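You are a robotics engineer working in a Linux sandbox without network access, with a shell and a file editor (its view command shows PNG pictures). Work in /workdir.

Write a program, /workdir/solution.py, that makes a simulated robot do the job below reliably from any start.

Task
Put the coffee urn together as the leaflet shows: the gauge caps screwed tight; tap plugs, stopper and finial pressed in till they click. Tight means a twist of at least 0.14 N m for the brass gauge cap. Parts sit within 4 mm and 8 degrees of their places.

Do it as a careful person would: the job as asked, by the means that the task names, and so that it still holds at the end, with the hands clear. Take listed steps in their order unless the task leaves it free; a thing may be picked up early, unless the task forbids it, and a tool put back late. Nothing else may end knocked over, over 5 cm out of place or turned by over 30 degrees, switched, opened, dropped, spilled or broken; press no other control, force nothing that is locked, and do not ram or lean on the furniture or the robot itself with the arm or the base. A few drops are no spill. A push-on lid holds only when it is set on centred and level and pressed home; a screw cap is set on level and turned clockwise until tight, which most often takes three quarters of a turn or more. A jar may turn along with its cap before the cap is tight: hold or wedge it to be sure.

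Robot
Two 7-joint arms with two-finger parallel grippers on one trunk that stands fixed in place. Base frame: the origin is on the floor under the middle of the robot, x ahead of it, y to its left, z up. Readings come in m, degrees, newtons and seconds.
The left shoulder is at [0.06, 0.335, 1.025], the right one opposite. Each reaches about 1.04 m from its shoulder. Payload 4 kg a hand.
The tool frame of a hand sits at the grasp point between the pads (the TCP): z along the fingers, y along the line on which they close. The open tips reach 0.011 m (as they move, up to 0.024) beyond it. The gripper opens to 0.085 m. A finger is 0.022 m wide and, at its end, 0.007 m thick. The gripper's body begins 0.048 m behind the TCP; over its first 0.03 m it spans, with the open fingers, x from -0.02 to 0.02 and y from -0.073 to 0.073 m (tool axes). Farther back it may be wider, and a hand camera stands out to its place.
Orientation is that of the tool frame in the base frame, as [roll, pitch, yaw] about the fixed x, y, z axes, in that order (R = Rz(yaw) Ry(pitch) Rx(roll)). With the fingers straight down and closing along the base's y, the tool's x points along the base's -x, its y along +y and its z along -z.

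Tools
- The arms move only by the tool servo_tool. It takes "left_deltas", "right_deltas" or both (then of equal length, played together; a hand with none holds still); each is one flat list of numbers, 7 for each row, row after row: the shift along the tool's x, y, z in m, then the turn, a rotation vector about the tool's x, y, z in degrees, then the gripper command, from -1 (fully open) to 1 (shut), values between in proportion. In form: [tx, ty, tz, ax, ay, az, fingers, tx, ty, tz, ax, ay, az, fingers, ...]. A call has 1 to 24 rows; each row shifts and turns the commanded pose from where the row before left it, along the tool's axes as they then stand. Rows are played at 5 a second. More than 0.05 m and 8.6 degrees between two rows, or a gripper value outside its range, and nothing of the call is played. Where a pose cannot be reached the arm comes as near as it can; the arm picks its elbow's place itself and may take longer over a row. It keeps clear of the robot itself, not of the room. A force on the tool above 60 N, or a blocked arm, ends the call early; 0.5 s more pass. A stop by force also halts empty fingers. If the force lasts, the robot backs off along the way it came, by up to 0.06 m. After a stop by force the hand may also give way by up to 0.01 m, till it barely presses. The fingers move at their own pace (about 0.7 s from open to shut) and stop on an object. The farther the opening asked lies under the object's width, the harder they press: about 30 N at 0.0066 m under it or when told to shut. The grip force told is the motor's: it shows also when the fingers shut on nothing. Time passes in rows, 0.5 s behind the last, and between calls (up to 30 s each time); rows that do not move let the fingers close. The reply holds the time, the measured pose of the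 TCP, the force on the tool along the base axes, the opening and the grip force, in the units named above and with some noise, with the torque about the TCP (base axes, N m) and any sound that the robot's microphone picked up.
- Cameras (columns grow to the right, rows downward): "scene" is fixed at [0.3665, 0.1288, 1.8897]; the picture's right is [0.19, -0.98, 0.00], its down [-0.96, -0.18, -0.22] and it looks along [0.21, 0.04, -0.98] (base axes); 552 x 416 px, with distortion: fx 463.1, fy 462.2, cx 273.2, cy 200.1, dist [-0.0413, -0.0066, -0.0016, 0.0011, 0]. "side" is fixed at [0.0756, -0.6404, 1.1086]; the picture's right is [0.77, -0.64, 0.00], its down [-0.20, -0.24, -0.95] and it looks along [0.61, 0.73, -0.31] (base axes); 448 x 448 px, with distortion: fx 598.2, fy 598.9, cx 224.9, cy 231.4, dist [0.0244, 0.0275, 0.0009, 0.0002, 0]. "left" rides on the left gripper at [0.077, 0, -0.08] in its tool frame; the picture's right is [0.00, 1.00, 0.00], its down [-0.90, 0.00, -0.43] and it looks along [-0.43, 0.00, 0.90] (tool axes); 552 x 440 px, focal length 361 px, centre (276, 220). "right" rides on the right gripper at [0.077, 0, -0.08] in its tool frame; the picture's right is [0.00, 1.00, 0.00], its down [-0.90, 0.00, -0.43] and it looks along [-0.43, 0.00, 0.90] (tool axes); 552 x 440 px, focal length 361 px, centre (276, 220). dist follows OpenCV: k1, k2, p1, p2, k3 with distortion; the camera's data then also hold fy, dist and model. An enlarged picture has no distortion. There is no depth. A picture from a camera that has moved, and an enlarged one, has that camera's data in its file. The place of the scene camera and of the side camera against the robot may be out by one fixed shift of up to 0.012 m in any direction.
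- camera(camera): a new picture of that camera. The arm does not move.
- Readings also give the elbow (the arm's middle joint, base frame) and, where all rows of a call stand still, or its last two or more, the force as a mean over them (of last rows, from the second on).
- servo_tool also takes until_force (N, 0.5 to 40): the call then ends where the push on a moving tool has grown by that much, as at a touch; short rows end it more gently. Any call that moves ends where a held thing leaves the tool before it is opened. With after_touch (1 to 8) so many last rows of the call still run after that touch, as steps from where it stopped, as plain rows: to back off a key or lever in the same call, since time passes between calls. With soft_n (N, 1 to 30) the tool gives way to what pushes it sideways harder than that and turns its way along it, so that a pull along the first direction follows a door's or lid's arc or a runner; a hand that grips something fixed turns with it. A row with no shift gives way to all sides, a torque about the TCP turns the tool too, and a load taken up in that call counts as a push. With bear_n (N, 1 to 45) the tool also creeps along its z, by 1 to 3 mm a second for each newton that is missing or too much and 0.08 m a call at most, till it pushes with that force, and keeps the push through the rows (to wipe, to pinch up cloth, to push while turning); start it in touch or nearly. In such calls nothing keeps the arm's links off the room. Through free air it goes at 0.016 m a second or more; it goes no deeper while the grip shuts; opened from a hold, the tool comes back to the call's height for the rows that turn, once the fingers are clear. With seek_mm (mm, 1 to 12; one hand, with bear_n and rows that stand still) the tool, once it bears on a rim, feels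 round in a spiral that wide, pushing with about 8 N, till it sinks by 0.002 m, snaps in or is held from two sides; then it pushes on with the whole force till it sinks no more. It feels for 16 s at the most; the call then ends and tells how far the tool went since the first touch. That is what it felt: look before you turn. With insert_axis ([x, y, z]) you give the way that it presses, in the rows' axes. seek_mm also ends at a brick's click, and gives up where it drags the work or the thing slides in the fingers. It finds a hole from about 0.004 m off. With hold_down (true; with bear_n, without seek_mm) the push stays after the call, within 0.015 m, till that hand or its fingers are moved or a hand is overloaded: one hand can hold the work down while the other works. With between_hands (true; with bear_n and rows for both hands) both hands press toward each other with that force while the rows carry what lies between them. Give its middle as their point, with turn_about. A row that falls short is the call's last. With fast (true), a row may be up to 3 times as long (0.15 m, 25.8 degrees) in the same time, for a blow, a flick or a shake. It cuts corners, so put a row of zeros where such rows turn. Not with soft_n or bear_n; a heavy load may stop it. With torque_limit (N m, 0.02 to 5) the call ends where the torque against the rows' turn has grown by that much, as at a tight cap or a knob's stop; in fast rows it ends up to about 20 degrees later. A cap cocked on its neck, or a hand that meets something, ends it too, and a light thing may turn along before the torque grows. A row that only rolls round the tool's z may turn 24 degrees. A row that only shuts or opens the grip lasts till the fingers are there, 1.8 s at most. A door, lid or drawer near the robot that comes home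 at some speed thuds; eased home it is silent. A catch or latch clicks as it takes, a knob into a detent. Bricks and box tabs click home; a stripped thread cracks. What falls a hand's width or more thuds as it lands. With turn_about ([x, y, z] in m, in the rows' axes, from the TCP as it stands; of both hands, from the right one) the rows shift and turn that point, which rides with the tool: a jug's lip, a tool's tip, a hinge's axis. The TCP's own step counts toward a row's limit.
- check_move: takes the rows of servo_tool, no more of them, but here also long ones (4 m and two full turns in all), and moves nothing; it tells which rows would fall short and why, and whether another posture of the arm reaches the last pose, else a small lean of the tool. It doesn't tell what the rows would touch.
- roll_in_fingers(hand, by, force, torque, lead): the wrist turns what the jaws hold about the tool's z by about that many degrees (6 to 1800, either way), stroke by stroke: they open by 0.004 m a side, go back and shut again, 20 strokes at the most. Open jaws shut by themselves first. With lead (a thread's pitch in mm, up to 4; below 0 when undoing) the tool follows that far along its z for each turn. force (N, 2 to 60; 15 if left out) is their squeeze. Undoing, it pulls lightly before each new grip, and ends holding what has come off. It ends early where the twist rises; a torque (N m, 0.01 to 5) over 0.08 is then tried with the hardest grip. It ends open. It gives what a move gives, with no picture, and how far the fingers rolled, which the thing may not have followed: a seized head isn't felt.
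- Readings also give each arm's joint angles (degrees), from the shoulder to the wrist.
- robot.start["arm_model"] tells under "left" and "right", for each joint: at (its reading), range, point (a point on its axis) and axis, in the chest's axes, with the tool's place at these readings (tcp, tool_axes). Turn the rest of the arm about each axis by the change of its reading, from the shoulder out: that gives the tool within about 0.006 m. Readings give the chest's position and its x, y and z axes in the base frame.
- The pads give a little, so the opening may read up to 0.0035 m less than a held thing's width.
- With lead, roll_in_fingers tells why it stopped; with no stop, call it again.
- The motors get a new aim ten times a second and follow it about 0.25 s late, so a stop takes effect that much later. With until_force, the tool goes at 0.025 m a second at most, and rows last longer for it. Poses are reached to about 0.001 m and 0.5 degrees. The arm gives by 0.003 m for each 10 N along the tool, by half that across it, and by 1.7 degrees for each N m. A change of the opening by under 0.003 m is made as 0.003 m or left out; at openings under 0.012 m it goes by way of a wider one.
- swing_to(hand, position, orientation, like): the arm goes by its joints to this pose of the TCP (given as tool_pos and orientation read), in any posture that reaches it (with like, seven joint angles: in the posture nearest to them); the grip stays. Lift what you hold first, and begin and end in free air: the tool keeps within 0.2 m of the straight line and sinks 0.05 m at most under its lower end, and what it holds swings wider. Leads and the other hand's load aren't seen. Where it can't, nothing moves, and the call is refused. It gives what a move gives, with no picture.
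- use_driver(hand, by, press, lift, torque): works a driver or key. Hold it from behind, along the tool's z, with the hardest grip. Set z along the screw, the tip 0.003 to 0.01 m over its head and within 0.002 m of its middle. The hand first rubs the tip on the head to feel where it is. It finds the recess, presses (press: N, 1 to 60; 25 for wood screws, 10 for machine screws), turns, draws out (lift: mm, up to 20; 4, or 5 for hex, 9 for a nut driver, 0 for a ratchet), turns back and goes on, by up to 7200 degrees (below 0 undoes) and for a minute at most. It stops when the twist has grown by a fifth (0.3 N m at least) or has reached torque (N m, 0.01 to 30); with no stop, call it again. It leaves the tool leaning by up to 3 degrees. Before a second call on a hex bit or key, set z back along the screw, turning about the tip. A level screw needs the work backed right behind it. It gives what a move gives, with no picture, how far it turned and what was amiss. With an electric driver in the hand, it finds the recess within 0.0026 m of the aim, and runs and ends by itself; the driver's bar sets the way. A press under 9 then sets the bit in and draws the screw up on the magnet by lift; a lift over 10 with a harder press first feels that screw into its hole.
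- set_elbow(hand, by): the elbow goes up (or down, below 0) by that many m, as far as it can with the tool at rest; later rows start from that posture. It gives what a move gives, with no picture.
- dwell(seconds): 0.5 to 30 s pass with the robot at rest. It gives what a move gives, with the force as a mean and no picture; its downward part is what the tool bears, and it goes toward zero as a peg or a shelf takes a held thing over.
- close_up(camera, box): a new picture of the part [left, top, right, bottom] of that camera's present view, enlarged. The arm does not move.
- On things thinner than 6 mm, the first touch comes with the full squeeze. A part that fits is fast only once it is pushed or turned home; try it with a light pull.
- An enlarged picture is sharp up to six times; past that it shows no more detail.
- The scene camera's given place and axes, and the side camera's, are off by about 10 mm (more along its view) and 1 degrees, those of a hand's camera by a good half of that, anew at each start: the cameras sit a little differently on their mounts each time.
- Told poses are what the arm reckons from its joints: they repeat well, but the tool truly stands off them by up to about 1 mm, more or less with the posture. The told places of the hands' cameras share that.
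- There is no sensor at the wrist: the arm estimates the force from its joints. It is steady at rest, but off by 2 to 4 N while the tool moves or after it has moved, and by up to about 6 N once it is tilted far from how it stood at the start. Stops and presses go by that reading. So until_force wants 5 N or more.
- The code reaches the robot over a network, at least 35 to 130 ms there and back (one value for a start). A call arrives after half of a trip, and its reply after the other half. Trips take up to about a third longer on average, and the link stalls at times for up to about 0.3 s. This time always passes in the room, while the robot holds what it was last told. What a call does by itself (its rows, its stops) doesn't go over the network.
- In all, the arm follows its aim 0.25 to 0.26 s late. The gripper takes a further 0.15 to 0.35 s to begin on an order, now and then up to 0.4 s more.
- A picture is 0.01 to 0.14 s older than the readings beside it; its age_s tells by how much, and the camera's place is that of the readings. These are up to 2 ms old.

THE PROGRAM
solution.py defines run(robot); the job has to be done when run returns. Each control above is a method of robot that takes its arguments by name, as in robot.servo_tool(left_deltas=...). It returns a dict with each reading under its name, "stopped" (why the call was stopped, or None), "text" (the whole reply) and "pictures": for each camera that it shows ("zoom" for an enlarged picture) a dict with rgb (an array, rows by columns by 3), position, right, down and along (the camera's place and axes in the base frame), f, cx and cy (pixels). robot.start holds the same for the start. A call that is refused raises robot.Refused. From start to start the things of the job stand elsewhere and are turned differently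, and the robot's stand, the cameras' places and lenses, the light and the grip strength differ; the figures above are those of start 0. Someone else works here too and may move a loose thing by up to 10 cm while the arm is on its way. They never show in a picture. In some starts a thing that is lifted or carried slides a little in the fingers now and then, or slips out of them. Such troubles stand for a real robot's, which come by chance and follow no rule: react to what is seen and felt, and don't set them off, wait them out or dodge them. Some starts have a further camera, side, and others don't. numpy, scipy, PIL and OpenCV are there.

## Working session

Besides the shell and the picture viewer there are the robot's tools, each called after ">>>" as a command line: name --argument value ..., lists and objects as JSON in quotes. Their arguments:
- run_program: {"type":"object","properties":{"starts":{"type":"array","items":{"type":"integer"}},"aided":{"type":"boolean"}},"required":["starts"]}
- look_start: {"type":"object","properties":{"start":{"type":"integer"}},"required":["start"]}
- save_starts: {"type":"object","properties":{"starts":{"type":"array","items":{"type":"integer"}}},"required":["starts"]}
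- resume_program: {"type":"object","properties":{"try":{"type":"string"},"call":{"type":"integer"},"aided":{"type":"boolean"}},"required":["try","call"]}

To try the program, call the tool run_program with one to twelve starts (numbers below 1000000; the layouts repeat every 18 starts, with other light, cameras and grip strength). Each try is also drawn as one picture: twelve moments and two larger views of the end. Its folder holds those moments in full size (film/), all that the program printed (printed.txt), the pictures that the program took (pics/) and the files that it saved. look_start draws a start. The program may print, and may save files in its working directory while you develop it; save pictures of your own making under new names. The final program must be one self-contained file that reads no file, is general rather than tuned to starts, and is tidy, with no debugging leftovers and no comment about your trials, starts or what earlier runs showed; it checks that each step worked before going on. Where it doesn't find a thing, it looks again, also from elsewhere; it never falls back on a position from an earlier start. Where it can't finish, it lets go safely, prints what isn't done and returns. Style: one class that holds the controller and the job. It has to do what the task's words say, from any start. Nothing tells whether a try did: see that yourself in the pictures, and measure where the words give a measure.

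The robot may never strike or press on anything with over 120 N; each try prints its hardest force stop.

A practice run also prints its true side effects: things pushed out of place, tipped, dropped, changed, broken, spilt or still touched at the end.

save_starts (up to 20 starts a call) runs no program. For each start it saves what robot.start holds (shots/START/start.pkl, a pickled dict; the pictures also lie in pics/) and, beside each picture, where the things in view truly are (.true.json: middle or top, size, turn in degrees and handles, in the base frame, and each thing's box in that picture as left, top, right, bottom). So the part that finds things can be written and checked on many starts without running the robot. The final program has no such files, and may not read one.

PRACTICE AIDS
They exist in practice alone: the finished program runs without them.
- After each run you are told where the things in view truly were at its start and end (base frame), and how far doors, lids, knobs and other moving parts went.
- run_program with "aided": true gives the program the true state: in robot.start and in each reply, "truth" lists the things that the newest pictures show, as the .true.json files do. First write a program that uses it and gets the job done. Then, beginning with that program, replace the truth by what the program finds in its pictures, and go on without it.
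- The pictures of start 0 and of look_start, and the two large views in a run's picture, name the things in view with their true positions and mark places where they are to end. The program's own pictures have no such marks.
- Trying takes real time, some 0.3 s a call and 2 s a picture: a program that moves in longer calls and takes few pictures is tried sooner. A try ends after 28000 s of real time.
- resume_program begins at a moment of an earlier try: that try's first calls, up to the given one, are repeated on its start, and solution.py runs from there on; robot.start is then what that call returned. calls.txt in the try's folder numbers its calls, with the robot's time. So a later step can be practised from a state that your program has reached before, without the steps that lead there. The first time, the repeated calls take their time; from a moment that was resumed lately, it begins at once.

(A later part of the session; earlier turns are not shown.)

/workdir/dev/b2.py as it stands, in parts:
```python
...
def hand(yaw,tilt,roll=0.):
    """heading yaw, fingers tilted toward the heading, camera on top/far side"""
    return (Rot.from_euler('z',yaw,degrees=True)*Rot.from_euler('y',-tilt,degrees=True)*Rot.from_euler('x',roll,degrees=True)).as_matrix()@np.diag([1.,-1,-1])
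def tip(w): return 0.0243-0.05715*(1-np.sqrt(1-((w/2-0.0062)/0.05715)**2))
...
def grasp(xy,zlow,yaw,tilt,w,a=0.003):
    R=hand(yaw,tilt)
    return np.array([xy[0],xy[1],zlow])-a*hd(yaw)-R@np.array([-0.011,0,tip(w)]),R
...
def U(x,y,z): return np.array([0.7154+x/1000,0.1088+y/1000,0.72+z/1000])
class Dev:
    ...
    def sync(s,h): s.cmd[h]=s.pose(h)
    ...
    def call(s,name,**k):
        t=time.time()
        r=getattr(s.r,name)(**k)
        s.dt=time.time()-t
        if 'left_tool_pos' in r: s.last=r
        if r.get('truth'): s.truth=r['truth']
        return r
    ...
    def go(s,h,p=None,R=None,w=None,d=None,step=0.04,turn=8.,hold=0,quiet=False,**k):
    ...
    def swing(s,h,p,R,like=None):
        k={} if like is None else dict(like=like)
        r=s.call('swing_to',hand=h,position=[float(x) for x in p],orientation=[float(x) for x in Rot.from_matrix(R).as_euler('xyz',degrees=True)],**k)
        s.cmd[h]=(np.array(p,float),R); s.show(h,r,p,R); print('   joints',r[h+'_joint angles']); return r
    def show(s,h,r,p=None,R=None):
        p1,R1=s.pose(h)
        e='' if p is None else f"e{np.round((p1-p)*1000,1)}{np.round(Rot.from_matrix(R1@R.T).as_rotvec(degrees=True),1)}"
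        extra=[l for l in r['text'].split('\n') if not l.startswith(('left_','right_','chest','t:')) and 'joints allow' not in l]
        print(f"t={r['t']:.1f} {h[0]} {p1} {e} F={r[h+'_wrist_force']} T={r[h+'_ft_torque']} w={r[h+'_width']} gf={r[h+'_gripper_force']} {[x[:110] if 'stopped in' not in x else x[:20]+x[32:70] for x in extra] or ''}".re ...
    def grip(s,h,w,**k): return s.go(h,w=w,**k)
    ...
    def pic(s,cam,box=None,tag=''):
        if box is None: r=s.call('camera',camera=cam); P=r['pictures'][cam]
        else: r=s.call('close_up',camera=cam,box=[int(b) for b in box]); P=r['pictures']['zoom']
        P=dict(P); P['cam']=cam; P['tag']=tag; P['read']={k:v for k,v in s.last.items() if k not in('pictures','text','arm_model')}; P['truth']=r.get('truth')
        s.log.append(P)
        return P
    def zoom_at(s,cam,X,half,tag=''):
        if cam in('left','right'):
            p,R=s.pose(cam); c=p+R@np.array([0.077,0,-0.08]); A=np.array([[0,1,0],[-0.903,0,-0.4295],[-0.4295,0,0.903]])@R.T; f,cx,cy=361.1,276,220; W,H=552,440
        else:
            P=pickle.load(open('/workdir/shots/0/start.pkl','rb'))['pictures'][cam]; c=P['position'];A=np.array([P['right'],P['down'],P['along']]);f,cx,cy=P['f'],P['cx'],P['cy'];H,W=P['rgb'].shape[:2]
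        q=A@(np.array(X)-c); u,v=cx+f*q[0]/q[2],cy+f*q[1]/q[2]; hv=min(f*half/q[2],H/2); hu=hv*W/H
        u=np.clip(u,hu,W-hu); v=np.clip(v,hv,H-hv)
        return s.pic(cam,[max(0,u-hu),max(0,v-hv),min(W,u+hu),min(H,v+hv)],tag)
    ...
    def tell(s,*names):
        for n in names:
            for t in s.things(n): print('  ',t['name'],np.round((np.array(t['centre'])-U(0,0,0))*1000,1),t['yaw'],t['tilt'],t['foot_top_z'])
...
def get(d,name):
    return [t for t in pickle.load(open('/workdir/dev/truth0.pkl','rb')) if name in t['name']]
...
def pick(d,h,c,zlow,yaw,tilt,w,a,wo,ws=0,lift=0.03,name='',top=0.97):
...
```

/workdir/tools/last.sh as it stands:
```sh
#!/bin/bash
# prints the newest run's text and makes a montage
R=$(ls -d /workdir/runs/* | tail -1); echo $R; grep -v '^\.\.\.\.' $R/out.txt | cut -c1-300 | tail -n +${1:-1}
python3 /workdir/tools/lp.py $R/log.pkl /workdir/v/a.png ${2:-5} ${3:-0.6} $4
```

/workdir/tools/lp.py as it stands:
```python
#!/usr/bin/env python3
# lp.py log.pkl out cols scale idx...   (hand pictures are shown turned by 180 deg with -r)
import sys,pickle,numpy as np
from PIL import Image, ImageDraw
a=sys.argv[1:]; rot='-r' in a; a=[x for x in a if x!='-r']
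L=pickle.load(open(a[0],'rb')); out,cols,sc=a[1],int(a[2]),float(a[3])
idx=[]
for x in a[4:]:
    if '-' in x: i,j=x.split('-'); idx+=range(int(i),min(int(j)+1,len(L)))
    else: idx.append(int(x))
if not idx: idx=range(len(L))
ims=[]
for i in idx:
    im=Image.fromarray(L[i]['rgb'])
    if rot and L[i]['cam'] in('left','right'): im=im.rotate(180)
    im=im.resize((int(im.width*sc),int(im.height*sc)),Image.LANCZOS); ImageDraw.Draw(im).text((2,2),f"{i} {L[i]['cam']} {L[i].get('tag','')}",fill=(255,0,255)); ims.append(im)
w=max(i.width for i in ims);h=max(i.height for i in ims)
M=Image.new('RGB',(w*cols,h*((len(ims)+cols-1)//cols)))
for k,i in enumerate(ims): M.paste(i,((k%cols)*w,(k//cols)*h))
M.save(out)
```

```bash
cd /workdir; tools/last.sh 1 8 0.37 | sed 's/T=\[[^]]*\]//'; tail -1 runs/012_start0/calls.txt
```

```text
/workdir/runs/012_start0
t=189.6 r [ 0.58   -0.0502  1.0306] e[ 0.  -0.2  0.6][-0.  -0.1 -0.1] F=[0.8,1.2,1.3]  w=0.0303 gf=0.1 
   joints [6.6, 26.2, -32.3, 85.5, 20.5, 47.9, -13.8]
t=194.7 r [ 0.5502 -0.0483  0.7484] e[-0.1  0.7  0.4][-0.1 -0.2 -0.1] F=[-0.4,0.5,1.4]  w=0.0303 gf=0.0 
t=195.7 r [ 0.5502 -0.0484  0.7485] e[-0.1  0.6  0.5][-0.1 -0.2 -0.1] F=[-0.7,0.2,1.5]  w=0.018 gf=0.9 
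t=197.8 r [ 0.5504 -0.0486  0.7787] e[0.1 0.4 0.7][-0.1 -0.3 -0.1] F=[-0.4,1.1,-0.2]  w=0.018 gf=0.9 
   orange gauge seal [-162.4 -156.8   35. ] -111.0 1 [0.75, 0.76]
   orange gauge seal [-169.4 -225.8    4. ] -94.0 0 [0.72, 0.729]
t=202.4 r [0.621  0.149  0.9611] e[0.1 0.2 1.1][ 0.  -0.2 -0. ] F=[-0.8,-0.5,2.1]  w=0.018 gf=1.4 
   orange gauge seal [-92.4  40.2 217. ] -111.0 1 [0.932, 0.941]
   orange gauge seal [-169.4 -225.8    4. ] -94.0 0 [0.72, 0.729]
t=204.2 r [0.6209 0.1491 0.9438] e[-0.   0.3 -0.2][-0.  -0.1  0.1] F=[-1.8,-0.3,1.8]  w=0.0184 gf=2.1 
   orange gauge seal [-92.4  41.2 200. ] -111.0 1 [0.915, 0.925]
   orange gauge seal [-169.4 -225.8    4. ] -94.0 0 [0.72, 0.729]
t=205.5 r [0.6209 0.1492 0.9439] e[-0.   0.4 -0.1][ 0.  -0.1 -0. ] F=[-1.7,-0.1,1.9]  w=0.0323 gf=0.1 
t=206.5 r [0.6205 0.1492 0.9844] e[-0.4  0.4  0.4][ 0.1 -0.1  0.1] F=[-0.7,0.1,1.4]  w=0.0323 gf=0.0 
   orange gauge seal [-92.4  41.2 199. ] -110.0 0 [0.915, 0.924]
   orange gauge seal [-169.4 -225.8    4. ] -94.0 0 [0.72, 0.729]
t=214.1 r [ 0.5446 -0.1171  0.7483] e[0.3 0.9 0.3][-0.  -0.1 -0. ] F=[-0.6,0.5,0.2]  w=0.0323 gf=0.1 
t=215.3 r [ 0.5448 -0.1173  0.7486] e[0.5 0.7 0.6][-0.  -0.1 -0. ] F=[-0.6,0.6,-0.2]  w=0.0177 gf=0.9 
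t=217.4 r [ 0.5453 -0.1173  0.7788] e[1.  0.7 0.8][ 0.  -0.2 -0. ] F=[-0.5,0.8,-0.7]  w=0.0177 gf=0.3 
   orange gauge seal [-92.4  41.2 199. ] -110.0 0 [0.915, 0.924]
   orange gauge seal [-169.4 -225.8   31. ] -96.0 1 [0.746, 0.756]
t=222.0 r [0.6219 0.0698 0.961 ] e[1. 1. 1.][ 0.1 -0.2 -0. ] F=[-0.5,0.5,0.5]  w=0.0177 gf=0.9 
   orange gauge seal [-92.4  41.2 199. ] -110.0 0 [0.915, 0.924]
   orange gauge seal [-92.4 -38.8 213. ] -96.0 1 [0.928, 0.938]
t=223.7 r [0.6214 0.0703 0.9468] e[0.5 1.5 2.8][ 0.2 -0.3  0.1] F=[-0.4,-0.1,4.5]  w=0.0187 gf=3.2 
   orange gauge seal [-92.4  41.2 199. ] -110.0 0 [0.915, 0.924]
   orange gauge seal [-92.4 -38.8 199. ] -97.0 0 [0.915, 0.924]
t=225.2 r [0.6217 0.0692 0.9446] e[0.8 0.4 0.6][-0.   0.2  0. ] F=[-0.5,0.7,1.5]  w=0.0323 gf=0.2 
t=226.2 r [0.6206 0.0697 0.9839] e[-0.3  0.9 -0.1][0.  0.1 0. ] F=[-0.6,0.2,1.4]  w=0.0323 gf=0.1 
   orange gauge seal [-92.4  41.2 199. ] -110.0 0 [0.915, 0.924]
   orange gauge seal [-92.4 -38.8 199. ] -97.0 0 [0.915, 0.924]
t=232.5 r [ 0.534  -0.1598  0.7583] e[0.  0.7 0.1][ 0.   0.1 -0.1] F=[-0.5,-0.7,1.0]  w=0.0405 gf=0.1 
t=233.9 r [ 0.534  -0.1599  0.7585] e[0.  0.6 0.3][-0.  -0.  -0.1] F=[-0.4,-0.7,1.1]  w=0.0279 gf=30.1 
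t=236.2 r [ 0.5348 -0.16    0.7891] e[0.8 0.5 0.9][-0.  -0.  -0.1] F=[-1.3,-0.8,0.7]  w=0.0279 gf=30.0 
   brass gauge cap [-178.4 -265.8   44. ] -95.0 0 [0.75, 0.779]
   brass gauge cap [-195.4 -320.8   14. ] -87.0 0 [0.72, 0.748]
t=241.7 r [0.6197 0.1487 0.9708] e[0.9 0.3 0.6][ 0.1 -0.1  0. ] F=[-0.6,0.7,0.9]  w=0.0279 gf=29.7 
   brass gauge cap [-91.4  41.2 226. ] -134.0 0 [0.932, 0.96]
   brass gauge cap [-195.4 -320.8   14. ] -87.0 0 [0.72, 0.748]
t=244.4 r [0.6188 0.1489 0.9493] e[ 0.   0.5 13.1][ 0.1 -0.2  0.1] F=[-0.4,1.4,1.3]  w=0.0279 gf=29.8 ['stopped in row 9 (rihe force on the tool changed by as muc']
   brass gauge cap [-92.4  41.2 204. ] -134.0 0 [0.91, 0.939]
   brass gauge cap [-195.4 -320.8   14. ] -87.0 0 [0.72, 0.748]
   orange gauge seal [-92.4  41.2 199. ] -110.0 0 [0.915, 0.924]
   orange gauge seal [-92.4 -38.8 199. ] -97.0 0 [0.915, 0.924]
t=245.8 r [0.6188 0.1489 0.9493] e[0.  0.5 0. ][ 0.1 -0.2  0.1] F=[-0.9,1.3,0.8]  w=0.0401 gf=0.1 
t=246.9 r [0.619  0.1488 0.9894] e[0.2 0.4 0.1][ 0.  -0.1  0.1] F=[0.0,1.6,0.3]  w=0.0401 gf=0.1 
   brass gauge cap [-92.4  41.2 204. ] -134.0 0 [0.91, 0.938]
   brass gauge cap [-195.4 -320.8   14. ] -87.0 0 [0.72, 0.748]
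t=253.7 r [ 0.5186 -0.2146  0.7578] e[ 0.6  0.9 -0.4][-0.1 -0.  -0. ] F=[0.0,-0.4,1.4]  w=0.0401 gf=0.1 
t=254.9 r [ 0.5185 -0.2147  0.7581] e[ 0.5  0.8 -0.1][-0.1 -0.  -0. ] F=[-0.2,-0.5,1.8]  w=0.0279 gf=29.6 
t=257.0 r [ 0.5184 -0.2149  0.7878] e[ 0.4  0.6 -0.4][-0.3 -0.1 -0.1] F=[0.0,-0.9,0.5]  w=0.0279 gf=29.8 
   brass gauge cap [-92.4  41.2 204. ] -134.0 0 [0.91, 0.938]
   brass gauge cap [-195.4 -320.8   44. ] -87.0 0 [0.75, 0.778]
t=262.1 r [0.6187 0.0695 0.9698] e[-0.1  1.1 -0.4][ 0.1 -0.1  0.3] F=[-0.9,0.4,0.1]  w=0.0279 gf=29.6 
   brass gauge cap [-92.4  41.2 204. ] -134.0 0 [0.91, 0.938]
   brass gauge cap [-91.4 -38.8 225. ] -127.0 0 [0.931, 0.959]
t=264.8 r [0.6189 0.0688 0.9485] e[ 0.1  0.4 12.3][ 0.1 -0.2 -0.1] F=[-1.5,-0.5,1.8]  w=0.0279 gf=30.2 ['stopped in row 8 (rihe force on the tool changed by as muc']
   brass gauge cap [-92.4  41.2 204. ] -134.0 0 [0.91, 0.938]
   brass gauge cap [-92.4 -38.8 204. ] -126.0 0 [0.91, 0.939]
   orange gauge seal [-92.4  41.2 199. ] -110.0 0 [0.915, 0.924]
   orange gauge seal [-92.4 -38.8 199. ] -97.0 0 [0.915, 0.924]
t=266.5 r [0.6189 0.0688 0.9485] e[0.1 0.4 0. ][ 0.1 -0.2 -0.1] F=[-1.2,0.0,1.5]  w=0.0401 gf=0.0 
t=267.5 r [0.6187 0.0691 0.9886] e[-0.1  0.7  0.1][ 0.2 -0.2 -0.2] F=[-2.6,0.4,0.4]  w=0.0401 gf=0.0 
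   brass gauge cap [-92.4  41.2 204. ] -134.0 0 [0.91, 0.938]
   brass gauge cap [-92.4 -38.8 204. ] -126.0 0 [0.91, 0.938]
t=271.0 r [ 0.5008 -0.2994  1.0497] e[ 0.8  0.6 -0.3][ 0.2 -0.3  0.1] F=[-0.9,1.2,1.9]  w=0.0401 gf=0.0 
248 271.0 s servo_tool
```

View /workdir/v/a.png

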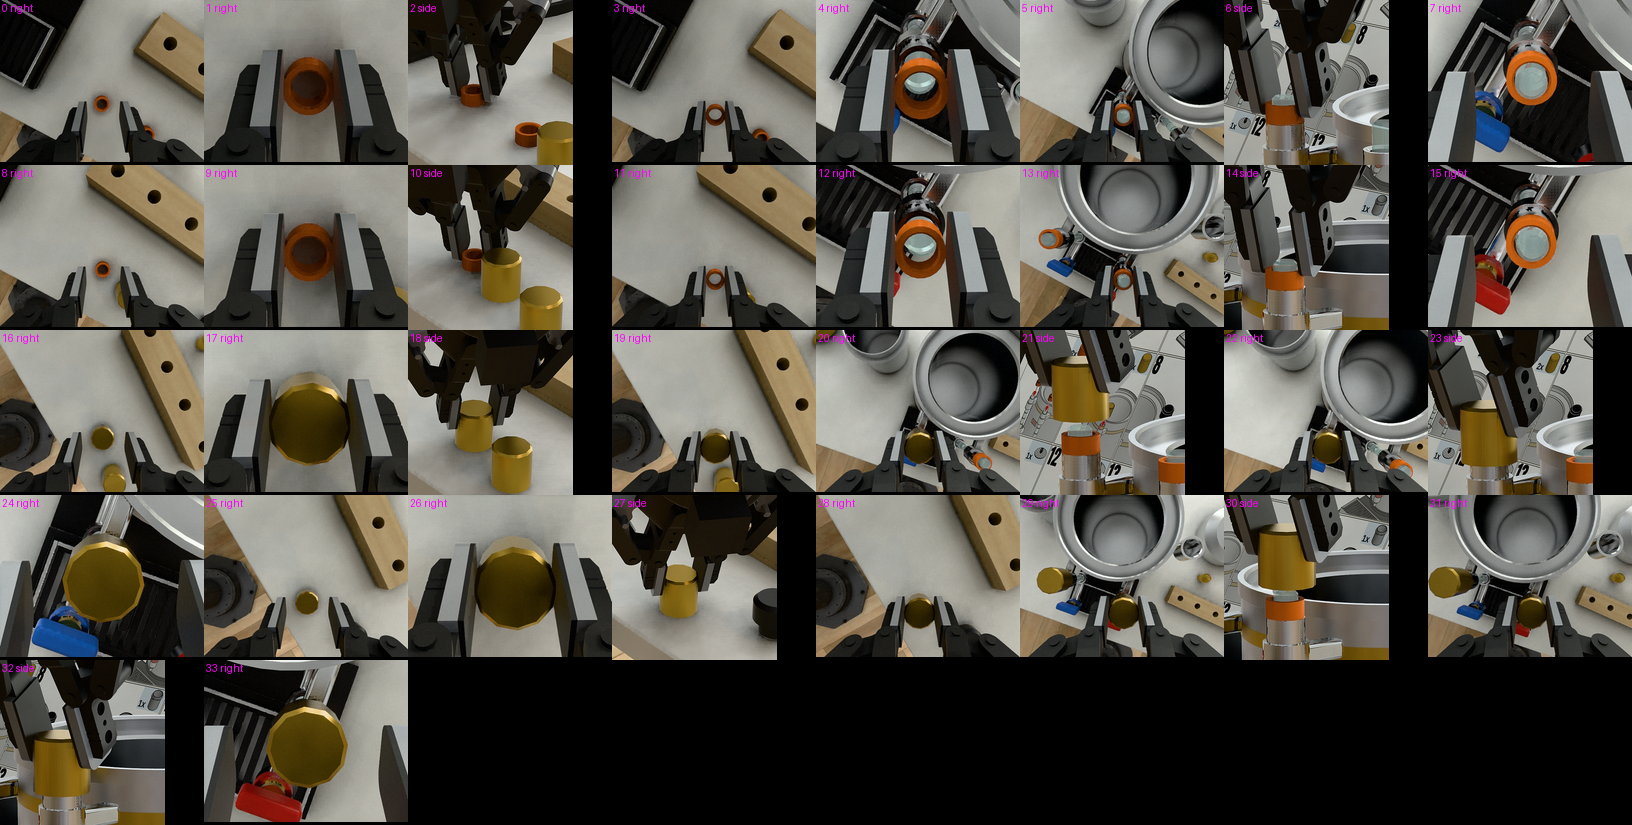

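```bash
cd /workdir; cat > dev/m5.py <<'EOF'
def job(d):
    h='left'
    y=40
    R=hand(0,0); p=U(-94,y,204)+O+tip(0.028)*Z
    d.swing(h,p+[0,0.03,0.08],R)
    d.go(h,p+0.03*Z,R,w=0.04); d.pic(h)
    d.go(h,p,step=0.01,until_force=8); print(d.last['text'])
    for i in range(3):
        r=d.call('roll_in_fingers',hand=h,by=360,force=20,torque=0.2,lead=2); d.show(h,r); print(r['text'].split('elbow')[-1]); d.pic(h); d.tell('cap')
        d.sync(h)
    d.go(h,d=0.04*Z,w=0.04)
    y=-40
    R=hand(90,0); p=U(-94,y,204)+O+tip(0.028)*Z
    d.go(h,p+0.03*Z,R,w=0.04); d.pic(h)
    d.go(h,p,step=0.01,until_force=8); print(d.last['text'])
    d.grip(h,0)
    for i in range(20):
        r=d.go(h,R=d.cmd[h][1]@Rot.from_euler('z',12,degrees=True).as_matrix(),torque_limit=0.3); d.pic(h); d.tell('cap')
EOF
cat dev/b2.py dev/m5.py > solution.py
```

```text
(no output)
```

>>> resume_program --try "012_start0" --call 248 --aided true

```text
start 0: the program ran to its end; ended at 412 s after 55 calls; force stops 0; side effects: urn cap1 is still touched; picture: runs/013_start0/film.png
truly, at the start (base frame, m): inner coffee pot middle [0.769, 0.288, 0.78], turned -90.0 degrees; brass filter basket middle [0.785, 0.478, 0.75], turned -98.0 degrees; water spreader middle [0.597, 0.505, 0.733], turned -81.0 degrees; domed urn lid middle [0.835, -0.137, 0.765], turned -102.0 degrees; urn drip tray middle [0.545, 0.327, 0.73], turned -81.0 degrees; black drip grid middle [0.65, 0.311, 0.734], turned -90.0 degrees; gauge glass middle [0.648, -0.075, 0.777], turned -95.0 degrees; orange gauge seal middle [0.552, -0.048, 0.724], turned -111.0 degrees; gauge glass middle [0.645, -0.122, 0.777], turned -95.0 degrees; orange gauge seal middle [0.546, -0.117, 0.724], turned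 -94.0 degrees; brass finial middle [0.718, -0.119, 0.738], turned -112.0 degrees; brass gauge cap middle [0.536, -0.157, 0.734], turned -94.0 degrees; blue tap plug middle [0.641, -0.172, 0.748], turned -95.0 degrees; brass gauge cap middle [0.52, -0.212, 0.734], turned -87.0 degrees; red tap plug middle [0.636, -0.228, 0.748], turned -95.0 degrees; black filler stopper middle [0.549, -0.276, 0.734], turned -121.0 degrees
truly, at the end (base frame, m): inner coffee pot middle [0.769, 0.288, 0.78], turned -90.0 degrees; brass filter basket middle [0.785, 0.478, 0.75], turned -98.0 degrees; water spreader middle [0.597, 0.505, 0.733], turned -81.0 degrees; domed urn lid middle [0.835, -0.137, 0.765], turned -102.0 degrees; urn drip tray middle [0.565, 0.11, 0.734], turned -91.0 degrees; black drip grid middle [0.566, 0.11, 0.742], turned -91.0 degrees; gauge glass middle [0.622, 0.151, 0.875], turned -96.0 degrees; orange gauge seal middle [0.622, 0.151, 0.919], turned -111.0 degrees; gauge glass middle [0.622, 0.07, 0.875], turned -95.0 degrees; orange gauge seal middle [0.622, 0.071, 0.919], turned -97.0 degrees; brass finial middle [0.718, -0.119, 0.738], turned -112.0 degrees; brass gauge cap middle [0.622, 0.151, 0.92], turned -131.0 degrees; blue tap plug middle [0.566, 0.151, 0.831], turned -91.0 degrees; brass gauge cap middle [0.621, 0.071, 0.924], turned 82.0 degrees; red tap plug middle [0.566, 0.071, 0.831], turned -91.0 degrees; black filler stopper middle [0.549, -0.276, 0.734], turned -121.0 degrees
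```

```bash
cd /workdir; tools/last.sh 1 8 0.37 | grep -v '^right_\|^chest\|^left_[twfgeo]'
```

```text
/workdir/runs/013_start0
t=275.8 l [0.6228 0.1798 1.028 ] e[0.2 0.  0.2][-0.1  0.1  0.2] F=[0.0,0.3,-0.2] T=[-0.18,0.0,-0.01] w=0.0201 gf=0.0 
   joints [-6.3, 50.8, -62.4, 51.0, -136.4, -96.9, 142.2]
t=277.4 l [0.6223 0.1499 0.9777] e[-0.3  0.1 -0.1][-0.1  0.2  0.1] F=[-0.4,-0.1,0.1] T=[-0.12,-0.14,-0.08] w=0.0401 gf=0.1 
t=279.3 l [0.623  0.1499 0.9478] e[0.4 0.1 0. ][-0.1  0.2  0.2] F=[-2.7,0.8,-0.3] T=[-0.21,-0.54,0.18] w=0.0401 gf=0.0 
t: 279.3
left_joint angles: [-5.4, 55.2, -61.3, 59.6, -134.0, -87.0, 136.0]
left joints allow a turn about the tool's z of: [40.0, -330.0]
t=311.5 l [0.6225 0.1491 0.9478]  F=[0.7,1.1,1.4] T=[-0.17,0.12,-0.09] w=0.0411 gf=0.0 ['fingers rolled: 360.0','strokes: 3']
: [0.1, -0.3458, 1.4432]
fingers rolled: 360.0
strokes: 3
   brass gauge cap [-92.4  41.2 203. ] -134.0 0 [0.909, 0.937]
   brass gauge cap [-92.4 -38.8 204. ] -126.0 0 [0.91, 0.938]
t=343.8 l [0.6228 0.1489 0.946 ]  F=[-1.0,-0.9,-1.2] T=[0.05,-0.18,0.14] w=0.0411 gf=0.1 ['fingers rolled: 360.0','strokes: 3']
: [0.1, -0.3458, 1.4432]
fingers rolled: 360.0
strokes: 3
   brass gauge cap [-92.4  41.2 201. ] -135.0 0 [0.907, 0.935]
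   brass gauge cap [-92.4 -38.8 204. ] -126.0 0 [0.91, 0.938]
t=383.5 l [0.6227 0.1485 0.9442]  F=[1.5,-0.3,-1.1] T=[-0.18,0.1,-0.06] w=0.0411 gf=0.0 ['fingers rolled: 322.0','strokes: 4','stopped: the twist at the wrist rose to the torque asked for']
: [0.1, -0.3458, 1.4432]
fingers rolled: 322.0
strokes: 4
stopped: the twist at the wrist rose to the torque asked for
   brass gauge cap [-92.4  41.2 200. ] -130.0 0 [0.906, 0.934]
   brass gauge cap [-92.4 -38.8 204. ] -126.0 0 [0.91, 0.938]
t=384.8 l [0.6228 0.1485 0.9841] e[ 0.1  0.  -0.1][0. 0. 0.] F=[0.2,0.0,0.2] T=[-0.16,-0.05,0.04] w=0.0411 gf=0.1 
t=386.2 l [0.623  0.0697 0.9772] e[ 0.4 -0.1 -0.6][0.1 0.2 0.1] F=[2.1,0.1,-1.2] T=[-0.26,0.14,-0.22] w=0.0411 gf=0.0 
t=388.2 l [0.6227 0.0695 0.9478] e[ 0.1 -0.3  0. ][ 0.   0.2 -0.1] F=[1.1,0.9,-0.4] T=[-0.1,0.05,0.19] w=0.0411 gf=0.0 
t: 388.2
left_joint angles: [6.1, 57.5, -57.3, 50.4, -134.9, -89.7, 43.5]
left joints allow a turn about the tool's z of: [140.0, -230.0]
t=389.6 l [0.6227 0.0695 0.948 ] e[ 0.1 -0.3  0.2][-0.   0.2  0.4] F=[2.4,0.3,-1.3] T=[-0.2,0.24,0.15] w=0.0275 gf=29.9 
t=390.6 l [0.6228 0.0694 0.9479] e[ 0.2 -0.4  0.1][0.  0.2 0.1] F=[0.5,-1.6,1.1] T=[0.28,-0.14,0.06] w=0.0275 gf=29.8 
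   brass gauge cap [-92.4  41.2 200. ] -130.0 0 [0.906, 0.934]
   brass gauge cap [-92.4 -38.8 204. ] -139.0 0 [0.91, 0.938]
t=391.8 l [0.623  0.0693 0.9479] e[ 0.4 -0.5  0.1][0.2 0.1 0.3] F=[0.0,1.1,-1.6] T=[-0.38,0.0,0.1] w=0.0275 gf=30.3 
   brass gauge cap [-92.4  41.2 200. ] -130.0 0 [0.906, 0.934]
   brass gauge cap [-92.4 -38.8 204. ] -151.0 0 [0.91, 0.938]
t=393.0 l [0.6231 0.0694 0.9479] e[ 0.5 -0.4  0.1][-0.1  0.2  0.1] F=[1.0,-1.0,-0.5] T=[0.0,-0.03,0.09] w=0.0275 gf=29.8 
   brass gauge cap [-92.4  41.2 200. ] -130.0 0 [0.906, 0.934]
   brass gauge cap [-92.4 -38.8 204. ] -163.0 0 [0.91, 0.938]
t=394.1 l [0.6232 0.0692 0.9478] e[ 0.6 -0.6  0. ][0.  0.3 0.4] F=[0.9,-1.5,0.7] T=[0.04,0.12,-0.08] w=0.0275 gf=30.0 
   brass gauge cap [-92.4  41.2 200. ] -130.0 0 [0.906, 0.934]
   brass gauge cap [-92.4 -38.8 204. ] -175.0 0 [0.91, 0.938]
t=395.3 l [0.6233 0.0691 0.9479] e[ 0.7 -0.7  0.1][ 0.   0.1 -0. ] F=[1.9,-2.0,0.0] T=[-0.25,-0.03,0.05] w=0.0275 gf=30.0 
   brass gauge cap [-92.4  41.2 200. ] -130.0 0 [0.906, 0.934]
   brass gauge cap [-92.4 -38.8 204. ] 173.0 0 [0.91, 0.938]
t=396.4 l [0.6233 0.069  0.9478] e[ 0.7 -0.8  0. ][0.2 0.2 0.1] F=[3.7,-2.4,-0.1] T=[-0.08,0.2,0.08] w=0.0275 gf=30.1 
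   brass gauge cap [-92.4  41.2 200. ] -130.0 0 [0.906, 0.934]
   brass gauge cap [-92.4 -38.8 204. ] 161.0 0 [0.91, 0.938]
t=397.6 l [0.6233 0.0688 0.9478] e[ 0.7 -1.   0. ][0.2 0.1 0.1] F=[1.0,-2.1,1.3] T=[-0.16,-0.18,0.12] w=0.0275 gf=29.8 
   brass gauge cap [-92.4  41.2 200. ] -130.0 0 [0.906, 0.934]
   brass gauge cap [-92.4 -38.8 204. ] 149.0 0 [0.91, 0.938]
t=398.7 l [0.6232 0.0688 0.9477] e[ 0.6 -1.  -0.1][-0.  -0.1  0.1] F=[0.8,-3.4,0.9] T=[-0.09,-0.16,0.07] w=0.0275 gf=29.2 
   brass gauge cap [-92.4  41.2 200. ] -130.0 0 [0.906, 0.934]
   brass gauge cap [-92.4 -38.8 204. ] 137.0 0 [0.91, 0.938]
t=399.9 l [0.6232 0.0686 0.9477] e[ 0.6 -1.2 -0.1][-0.1 -0.2  0. ] F=[-0.3,-3.8,0.4] T=[0.03,-0.24,0.18] w=0.0275 gf=30.0 
   brass gauge cap [-92.4  41.2 200. ] -130.0 0 [0.906, 0.934]
   brass gauge cap [-92.4 -38.8 204. ] 125.0 0 [0.91, 0.938]
t=401.0 l [0.6231 0.0687 0.9476] e[ 0.5 -1.1 -0.2][-0.  -0.2  0.2] F=[1.2,-2.4,2.2] T=[-0.16,-0.08,0.06] w=0.0275 gf=29.8 
   brass gauge cap [-92.4  41.2 200. ] -130.0 0 [0.906, 0.934]
   brass gauge cap [-92.4 -38.8 204. ] 113.0 0 [0.91, 0.938]
t=402.2 l [0.6231 0.0687 0.9475] e[ 0.5 -1.1 -0.3][-0.1 -0.1  0.1] F=[0.6,-3.3,1.0] T=[0.01,-0.22,0.15] w=0.0275 gf=29.5 
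   brass gauge cap [-92.4  41.2 200. ] -130.0 0 [0.906, 0.934]
   brass gauge cap [-92.4 -38.8 204. ] 101.0 0 [0.91, 0.938]
t=404.6 l [0.623  0.0687 0.9477] e[ 0.4 -1.1 -0.1][-0.5 -0.5  0.8] F=[8.6,-6.0,-0.7] T=[-0.16,0.16,0.18] w=0.0275 gf=29.6 
   brass gauge cap [-92.4  41.2 200. ] -130.0 0 [0.906, 0.934]
   brass gauge cap [-92.4 -38.8 204. ] 89.0 0 [0.91, 0.938]
t=405.6 l [0.623  0.0687 0.9477] e[ 0.4 -1.1 -0.1][-0.6 -0.4 12.8] F=[8.5,-5.8,-0.7] T=[-0.21,0.09,0.15] w=0.0275 gf=30.2 ['left hand out of reach,approached as far as the arm can: row 1 (row 1: joint 7 at its end (1 is at the should']
   brass gauge cap [-92.4  41.2 200. ] -130.0 0 [0.906, 0.934]
   brass gauge cap [-92.4 -38.8 204. ] 89.0 0 [0.91, 0.938]
t=406.5 l [0.6229 0.0688 0.9476] e[-0.1  0.1 -0.1][-0.2  0.1 12. ] F=[10.1,-7.8,-0.5] T=[-0.22,0.12,0.17] w=0.0275 gf=29.5 ['left hand out of reach,approached as far as the arm can: row 1 (row 1: joint 7 at its end (1 is at the should']
   brass gauge cap [-92.4  41.2 200. ] -130.0 0 [0.906, 0.934]
   brass gauge cap [-92.4 -38.8 204. ] 89.0 0 [0.91, 0.938]
t=407.5 l [0.622  0.0697 0.9476] e[-0.9  0.9  0. ][-0.2 -0.  11.9] F=[7.3,-5.1,0.2] T=[-0.5,-0.13,0.07] w=0.0272 gf=29.8 ['left hand out of reach,approached as far as the arm can: row 1 (row 1: joint 7 at its end (1 is at the should']
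   brass gauge cap [-92.4  41.2 200. ] -130.0 0 [0.906, 0.934]
   brass gauge cap [-92.4 -38.8 204. ] 84.0 0 [0.91, 0.938]
t=408.4 l [0.622  0.0698 0.9476] e[0.  0.1 0. ][-0.2  0.2 11.4] F=[7.2,-7.3,1.9] T=[-0.27,-0.28,0.11] w=0.0272 gf=29.5 ['left hand out of reach,approached as far as the arm can: row 1 (row 1: joint 7 at its end (1 is at the should']
   brass gauge cap [-92.4  41.2 200. ] -130.0 0 [0.906, 0.934]
   brass gauge cap [-92.4 -38.8 204. ] 83.0 0 [0.91, 0.938]
t=409.4 l [0.6215 0.0701 0.9475] e[-0.5  0.3 -0.1][-0.3  0.  11.9] F=[5.3,-7.9,3.3] T=[-0.41,-0.35,-0.07] w=0.0272 gf=30.2 ['left hand out of reach,approached as far as the arm can: row 1 (row 1: joint 7 at its end (1 is at the should']
   brass gauge cap [-92.4  41.2 200. ] -130.0 0 [0.906, 0.934]
   brass gauge cap [-93.4 -38.8 204. ] 83.0 0 [0.91, 0.938]
t=410.3 l [0.6213 0.0703 0.9474] e[-0.2  0.2 -0.1][-0.2  0.2 12.1] F=[6.7,-8.2,4.9] T=[-0.43,-0.37,-0.1] w=0.0272 gf=29.5 ['left hand out of reach,approached as far as the arm can: row 1 (row 1: joint 7 at its end (1 is at the should']
   brass gauge cap [-92.4  41.2 200. ] -130.0 0 [0.906, 0.934]
   brass gauge cap [-93.4 -38.8 204. ] 83.0 0 [0.91, 0.938]
t=411.3 l [0.6207 0.0706 0.9474] e[-0.6  0.3  0. ][-0.2  0.3 11.9] F=[5.6,-8.7,4.8] T=[-0.68,-0.53,0.05] w=0.0272 gf=29.9 ['left hand out of reach,approached as far as the arm can: row 1 (row 1: joint 7 at its end (1 is at the should']
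   brass gauge cap [-93.4  42.2 200. ] -130.0 0 [0.906, 0.934]
   brass gauge cap [-94.4 -37.8 204. ] 82.0 0 [0.91, 0.938]
t=412.3 l [0.6207 0.0706 0.9474] e[0. 0. 0.][-0.1  0.2 11.9] F=[5.0,-9.3,6.2] T=[-0.71,-0.55,0.06] w=0.0272 gf=29.8 ['left hand out of reach,approached as far as the arm can: row 1 (row 1: joint 7 at its end (1 is at the should']
   brass gauge cap [-93.4  42.2 200. ] -131.0 0 [0.906, 0.934]
   brass gauge cap [-94.4 -37.8 204. ] 82.0 0 [0.91, 0.938]
```

```bash
cd /workdir; grep -n roll runs/013_start0/calls.txt; cat > dev/m5.py <<'EOF'
def job(d):
    h='left'
    d.g[h]=0
    for tq in (0.15,0.2,0.2,0.25,0.3,0.4,0.5,0.7,1.0,1.5):
        r=d.call('roll_in_fingers',hand=h,by=360,force=20,torque=tq,lead=1.5); print(tq); d.show(h,r); d.pic(h); d.tell('cap')
EOF
cat dev/b2.py dev/m5.py > solution.py
```

```text
253:253 311.5 s roll_in_fingers
255:255 343.8 s roll_in_fingers
257:257 383.5 s roll_in_fingers
```

>>> resume_program --try "013_start0" --call 258 --aided true

```text
start 0: the program ran to its end; ended at 615 s after 20 calls; force stops 0; side effects: none; picture: runs/014_start0/film.png
truly, at the start (base frame, m): inner coffee pot middle [0.769, 0.288, 0.78], turned -90.0 degrees; brass filter basket middle [0.785, 0.478, 0.75], turned -98.0 degrees; water spreader middle [0.597, 0.505, 0.733], turned -81.0 degrees; domed urn lid middle [0.835, -0.137, 0.765], turned -102.0 degrees; urn drip tray middle [0.545, 0.327, 0.73], turned -81.0 degrees; black drip grid middle [0.65, 0.311, 0.734], turned -90.0 degrees; gauge glass middle [0.648, -0.075, 0.777], turned -95.0 degrees; orange gauge seal middle [0.552, -0.048, 0.724], turned -111.0 degrees; gauge glass middle [0.645, -0.122, 0.777], turned -95.0 degrees; orange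 gauge seal middle [0.546, -0.117, 0.724], turned -94.0 degrees; brass finial middle [0.718, -0.119, 0.738], turned -112.0 degrees; brass gauge cap middle [0.536, -0.157, 0.734], turned -94.0 degrees; blue tap plug middle [0.641, -0.172, 0.748], turned -95.0 degrees; brass gauge cap middle [0.52, -0.212, 0.734], turned -87.0 degrees; red tap plug middle [0.636, -0.228, 0.748], turned -95.0 degrees; black filler stopper middle [0.549, -0.276, 0.734], turned -121.0 degrees
truly, at the end (base frame, m): inner coffee pot middle [0.769, 0.288, 0.78], turned -90.0 degrees; brass filter basket middle [0.785, 0.478, 0.75], turned -98.0 degrees; water spreader middle [0.597, 0.505, 0.733], turned -81.0 degrees; domed urn lid middle [0.835, -0.137, 0.765], turned -102.0 degrees; urn drip tray middle [0.566, 0.109, 0.734], turned -90.0 degrees; black drip grid middle [0.567, 0.108, 0.742], turned -90.0 degrees; gauge glass middle [0.623, 0.15, 0.875], turned -96.0 degrees; gauge glass middle [0.624, 0.07, 0.875], turned -94.0 degrees; brass finial middle [0.718, -0.119, 0.738], turned -112.0 degrees; brass gauge cap middle [0.623, 0.15, 0.92], turned -135.0 degrees; blue tap plug middle [0.567, 0.15, 0.831], turned -90.0 degrees; brass gauge cap middle [0.623, 0.07, 0.924], turned -127.0 degrees; red tap plug middle [0.567, 0.07, 0.831], turned -90.0 degrees; black filler stopper middle [0.549, -0.276, 0.734], turned -121.0 degrees; steel coffee urn middle [0.662, 0.093, 0.819], turned -90.0 degrees; gauge glass rest middle [0.642, -0.15, 0.732], turned -95.0 degrees
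```

```bash
cd /workdir; tools/last.sh 1 8 0.37 | grep -v '38.8'
```

```text
/workdir/runs/014_start0
0.15
t=395.6 l [0.6229 0.1489 0.9444]  F=[-0.9,0.6,0.8] T=[-0.09,-0.2,-0.05] w=0.0411 gf=0.1 ['fingers rolled: 0.0','strokes: 2','stopped: the twist at the wrist rose to the torque asked for']
   brass gauge cap [-92.4  41.2 200. ] -131.0 0 [0.906, 0.934]
0.2
t=407.7 l [0.6228 0.1489 0.9445]  F=[-2.2,1.6,-0.4] T=[-0.29,-0.52,0.05] w=0.0411 gf=0.1 ['fingers rolled: 2.0','strokes: 2','stopped: the twist at the wrist rose to the torque asked for']
   brass gauge cap [-92.4  41.2 200. ] -133.0 0 [0.906, 0.934]
0.2
t=419.6 l [0.6228 0.1489 0.9445]  F=[0.0,0.7,2.2] T=[-0.4,-0.19,-0.05] w=0.0411 gf=0.1 ['fingers rolled: 2.0','strokes: 2','stopped: the twist at the wrist rose to the torque asked for']
   brass gauge cap [-92.4  41.2 200. ] -134.0 0 [0.906, 0.934]
0.25
t=431.9 l [0.623  0.1492 0.9446]  F=[-0.2,0.0,0.7] T=[-0.11,-0.02,-0.01] w=0.0415 gf=0.1 ['fingers rolled: 1.0','strokes: 2','stopped: the twist at the wrist rose to the torque asked for']
   brass gauge cap [-92.4  41.2 200. ] -134.0 0 [0.906, 0.934]
0.3
t=443.8 l [0.6235 0.1495 0.9446]  F=[-0.8,-0.4,-1.3] T=[0.0,-0.39,-0.07] w=0.0415 gf=0.1 ['fingers rolled: 1.0','strokes: 2','stopped: the twist at the wrist rose to the torque asked for']
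   brass gauge cap [-92.4  41.2 200. ] -134.0 0 [0.906, 0.934]
0.4
t=469.6 l [0.6229 0.1489 0.9446]  F=[-0.4,-0.4,0.2] T=[-0.05,-0.14,0.03] w=0.0415 gf=0.1 ['fingers rolled: 72.0','strokes: 3','stopped: the twist at the wrist rose to the torque asked for']
   brass gauge cap [-92.4  41.2 200. ] -134.0 0 [0.906, 0.934]
0.5
t=505.8 l [0.6239 0.1493 0.9451]  F=[-2.8,-0.5,0.3] T=[-0.06,-0.58,0.0] w=0.0415 gf=0.0 ['fingers rolled: 360.0','strokes: 4']
   brass gauge cap [-92.4  41.2 200. ] -134.0 0 [0.906, 0.934]
0.7
t=540.6 l [0.6228 0.1492 0.9452]  F=[-0.2,0.2,-0.1] T=[-0.07,-0.11,0.03] w=0.0415 gf=0.0 ['fingers rolled: 360.0','strokes: 4']
   brass gauge cap [-92.4  41.2 200. ] -135.0 0 [0.906, 0.934]
1.0
t=574.4 l [0.6239 0.1489 0.9447]  F=[0.5,0.6,0.4] T=[-0.34,0.1,0.07] w=0.0415 gf=0.1 ['fingers rolled: 360.0','strokes: 4']
   brass gauge cap [-92.4  41.2 200. ] -135.0 0 [0.906, 0.934]
1.5
t=614.9 l [0.6231 0.1488 0.9448]  F=[-1.7,1.0,0.9] T=[-0.32,-0.11,-0.19] w=0.0415 gf=0.0 ['fingers rolled: 350.0','strokes: 5','stopped: it turns too hard,or the strokes slip,at about 0.48 N m']
   brass gauge cap [-92.4  41.2 200. ] -135.0 0 [0.906, 0.934]
```

```bash
cd /workdir; cat > dev/m6.py <<'EOF'
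def put(d,h,xy,z,yaw,tilt,w,a,depth,name,f=7,top=0.03,wo=0.03,zoomz=None):
    q,R=grasp(xy,0.72+z,yaw,tilt,w,a=a)
    p=d.cmd[h][0].copy(); p[2]=q[2]+top
    d.go(h,p,quiet=True); d.go(h,q+top*Z,R,quiet=True); d.go(h,q+0.005*Z,R); d.pic(h); d.tell(name)
    d.go(h,q-depth*Z,R,step=0.004,until_force=f); d.pic(h); d.tell(name); d.zoom_at('side',U(0,0,zoomz or 220),0.12)
    d.grip(h,wo); d.go(h,d=[0,0,0.04]); d.pic(h); d.tell(name)
def job(d):
    h='left'
    d.g[h]=0
    d.go(h,d=0.04*Z,w=0.04)
    R=hand(0,0); p=U(-94,-40,204)+O+tip(0.028)*Z
    d.go(h,p+0.03*Z,R,w=0.04)
    d.go(h,p,step=0.01,until_force=8)
    for i in range(2):
        r=d.call('roll_in_fingers',hand=h,by=1500,force=20,torque=0.28,lead=1.5); d.show(h,r); d.pic(h); d.tell('cap')
    d.sync(h); d.go(h,d=0.06*Z); d.swing(h,[0.55,0.35,1.05],hand(0,25),like=[0,20,0,100,0,50,0])
    h='right'
    t=get(d,'stopper')[0]
    pick(d,h,t['centre'],0.0135,40,30,0.03,0.003,0.042,name='stopper')
    put(d,h,U(0,-99,0)+O,0.186+0.0135,75,30,0.03,0.003,0.05,'stopper',f=28,top=0.04,wo=0.042)
    d.go(h,[0.55,-0.3,1.05],hand(0,20))
    h='left'
    t=get(d,'pot')[0]; off=np.array([0,0.05275,0])
    pick(d,h,t['centre']+off,0.105,0,30,0.003,0.006,0.022,name='pot',top=1.05)
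    put(d,h,U(0,0,0)+O+off,0.19+0.105,0,30,0.003,0.006,0.11,'pot',top=0.04,wo=0.018)
    t=get(d,'basket')[0]; off=np.array([0,0.04625,0])
    pick(d,h,t['centre']+off,0.050,0,30,0.003,0.004,0.022,name='basket',top=1.0)
    put(d,h,U(0,0,0)+O+off,0.21+0.050,0,30,0.003,0.004,0.055,'basket',top=0.03,wo=0.018)
    t=get(d,'spreader')[0]
    pick(d,h,t['centre'],0.009,0,20,0.018,0.005,0.03,name='spreader',top=1.0)
    put(d,h,U(0,0,0)+O,0.225+0.009,0,20,0.018,0.005,0.05,'spreader',top=0.03,wo=0.028)
    d.go(h,[0.55,0.35,1.05],hand(0,25))
    h='right'
    t=get(d,'lid')[0]
    pick(d,h,t['centre'],0.064,15,35,0.0246,0.002,0.04,name='lid',top=1.0)
    put(d,h,U(0,0,0)+O,0.228+0.064,35,35,0.0246,0.002,0.06,'lid',top=0.02,wo=0.04)
    d.go(h,d=[0,-0.15,0])
    t=get(d,'finial')[0]
    pick(d,h,t['centre'],0.010,20,35,0.025,0.002,0.04,name='finial',top=1.0)
    put(d,h,U(0,0,0)+O,0.285+0.010,35,35,0.025,0.002,0.05,'finial',f=28,top=0.03,wo=0.04,zoomz=260)
    d.go(h,[0.55,-0.3,1.1],hand(0,20)); d.zoom_at('side',U(-40,0,170),0.2)
EOF
cat dev/b2.py dev/m6.py > solution.py
```

```text
(no output)
```

>>> resume_program --try "013_start0" --call 258 --aided true

```text
start 0: the program ran to its end; ended at 648 s after 129 calls; force stops 0; side effects: none; picture: runs/015_start0/film.png
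truly, at the start (base frame, m): inner coffee pot middle [0.769, 0.288, 0.78], turned -90.0 degrees; brass filter basket middle [0.785, 0.478, 0.75], turned -98.0 degrees; water spreader middle [0.597, 0.505, 0.733], turned -81.0 degrees; domed urn lid middle [0.835, -0.137, 0.765], turned -102.0 degrees; urn drip tray middle [0.545, 0.327, 0.73], turned -81.0 degrees; black drip grid middle [0.65, 0.311, 0.734], turned -90.0 degrees; gauge glass middle [0.648, -0.075, 0.777], turned -95.0 degrees; orange gauge seal middle [0.552, -0.048, 0.724], turned -111.0 degrees; gauge glass middle [0.645, -0.122, 0.777], turned -95.0 degrees; orange gauge seal middle [0.546, -0.117, 0.724], turned -94.0 degrees; brass finial middle [0.718, -0.119, 0.738], turned -112.0 degrees; brass gauge cap middle [0.536, -0.157, 0.734], turned -94.0 degrees; blue tap plug middle [0.641, -0.172, 0.748], turned -95.0 degrees; brass gauge cap middle [0.52, -0.212, 0.734], turned -87.0 degrees; red tap plug middle [0.636, -0.228, 0.748], turned -95.0 degrees; black filler stopper middle [0.549, -0.276, 0.734], turned -121.0 degrees
truly, at the end (base frame, m): inner coffee pot middle [0.716, 0.111, 0.87], turned -90.0 degrees; brass filter basket middle [0.715, 0.113, 0.915], turned -101.0 degrees; water spreader middle [0.716, 0.112, 0.936], turned -81.0 degrees; domed urn lid middle [0.718, 0.11, 0.955], turned -82.0 degrees; urn drip tray middle [0.566, 0.109, 0.734], turned -90.0 degrees; black drip grid middle [0.567, 0.108, 0.742], turned -90.0 degrees; gauge glass middle [0.623, 0.15, 0.875], turned -96.0 degrees; gauge glass middle [0.624, 0.07, 0.875], turned -94.0 degrees; brass finial middle [0.718, 0.11, 1.009], turned -100.0 degrees; brass gauge cap middle [0.623, 0.15, 0.92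], turned -130.0 degrees; blue tap plug middle [0.567, 0.15, 0.831], turned -90.0 degrees; brass gauge cap middle [0.623, 0.07, 0.92], turned -126.0 degrees; red tap plug middle [0.567, 0.07, 0.831], turned -90.0 degrees; black filler stopper middle [0.717, 0.011, 0.908], turned -88.0 degrees; steel coffee urn middle [0.662, 0.093, 0.819], turned -90.0 degrees; gauge glass rest middle [0.642, -0.15, 0.732], turned -95.0 degrees
```

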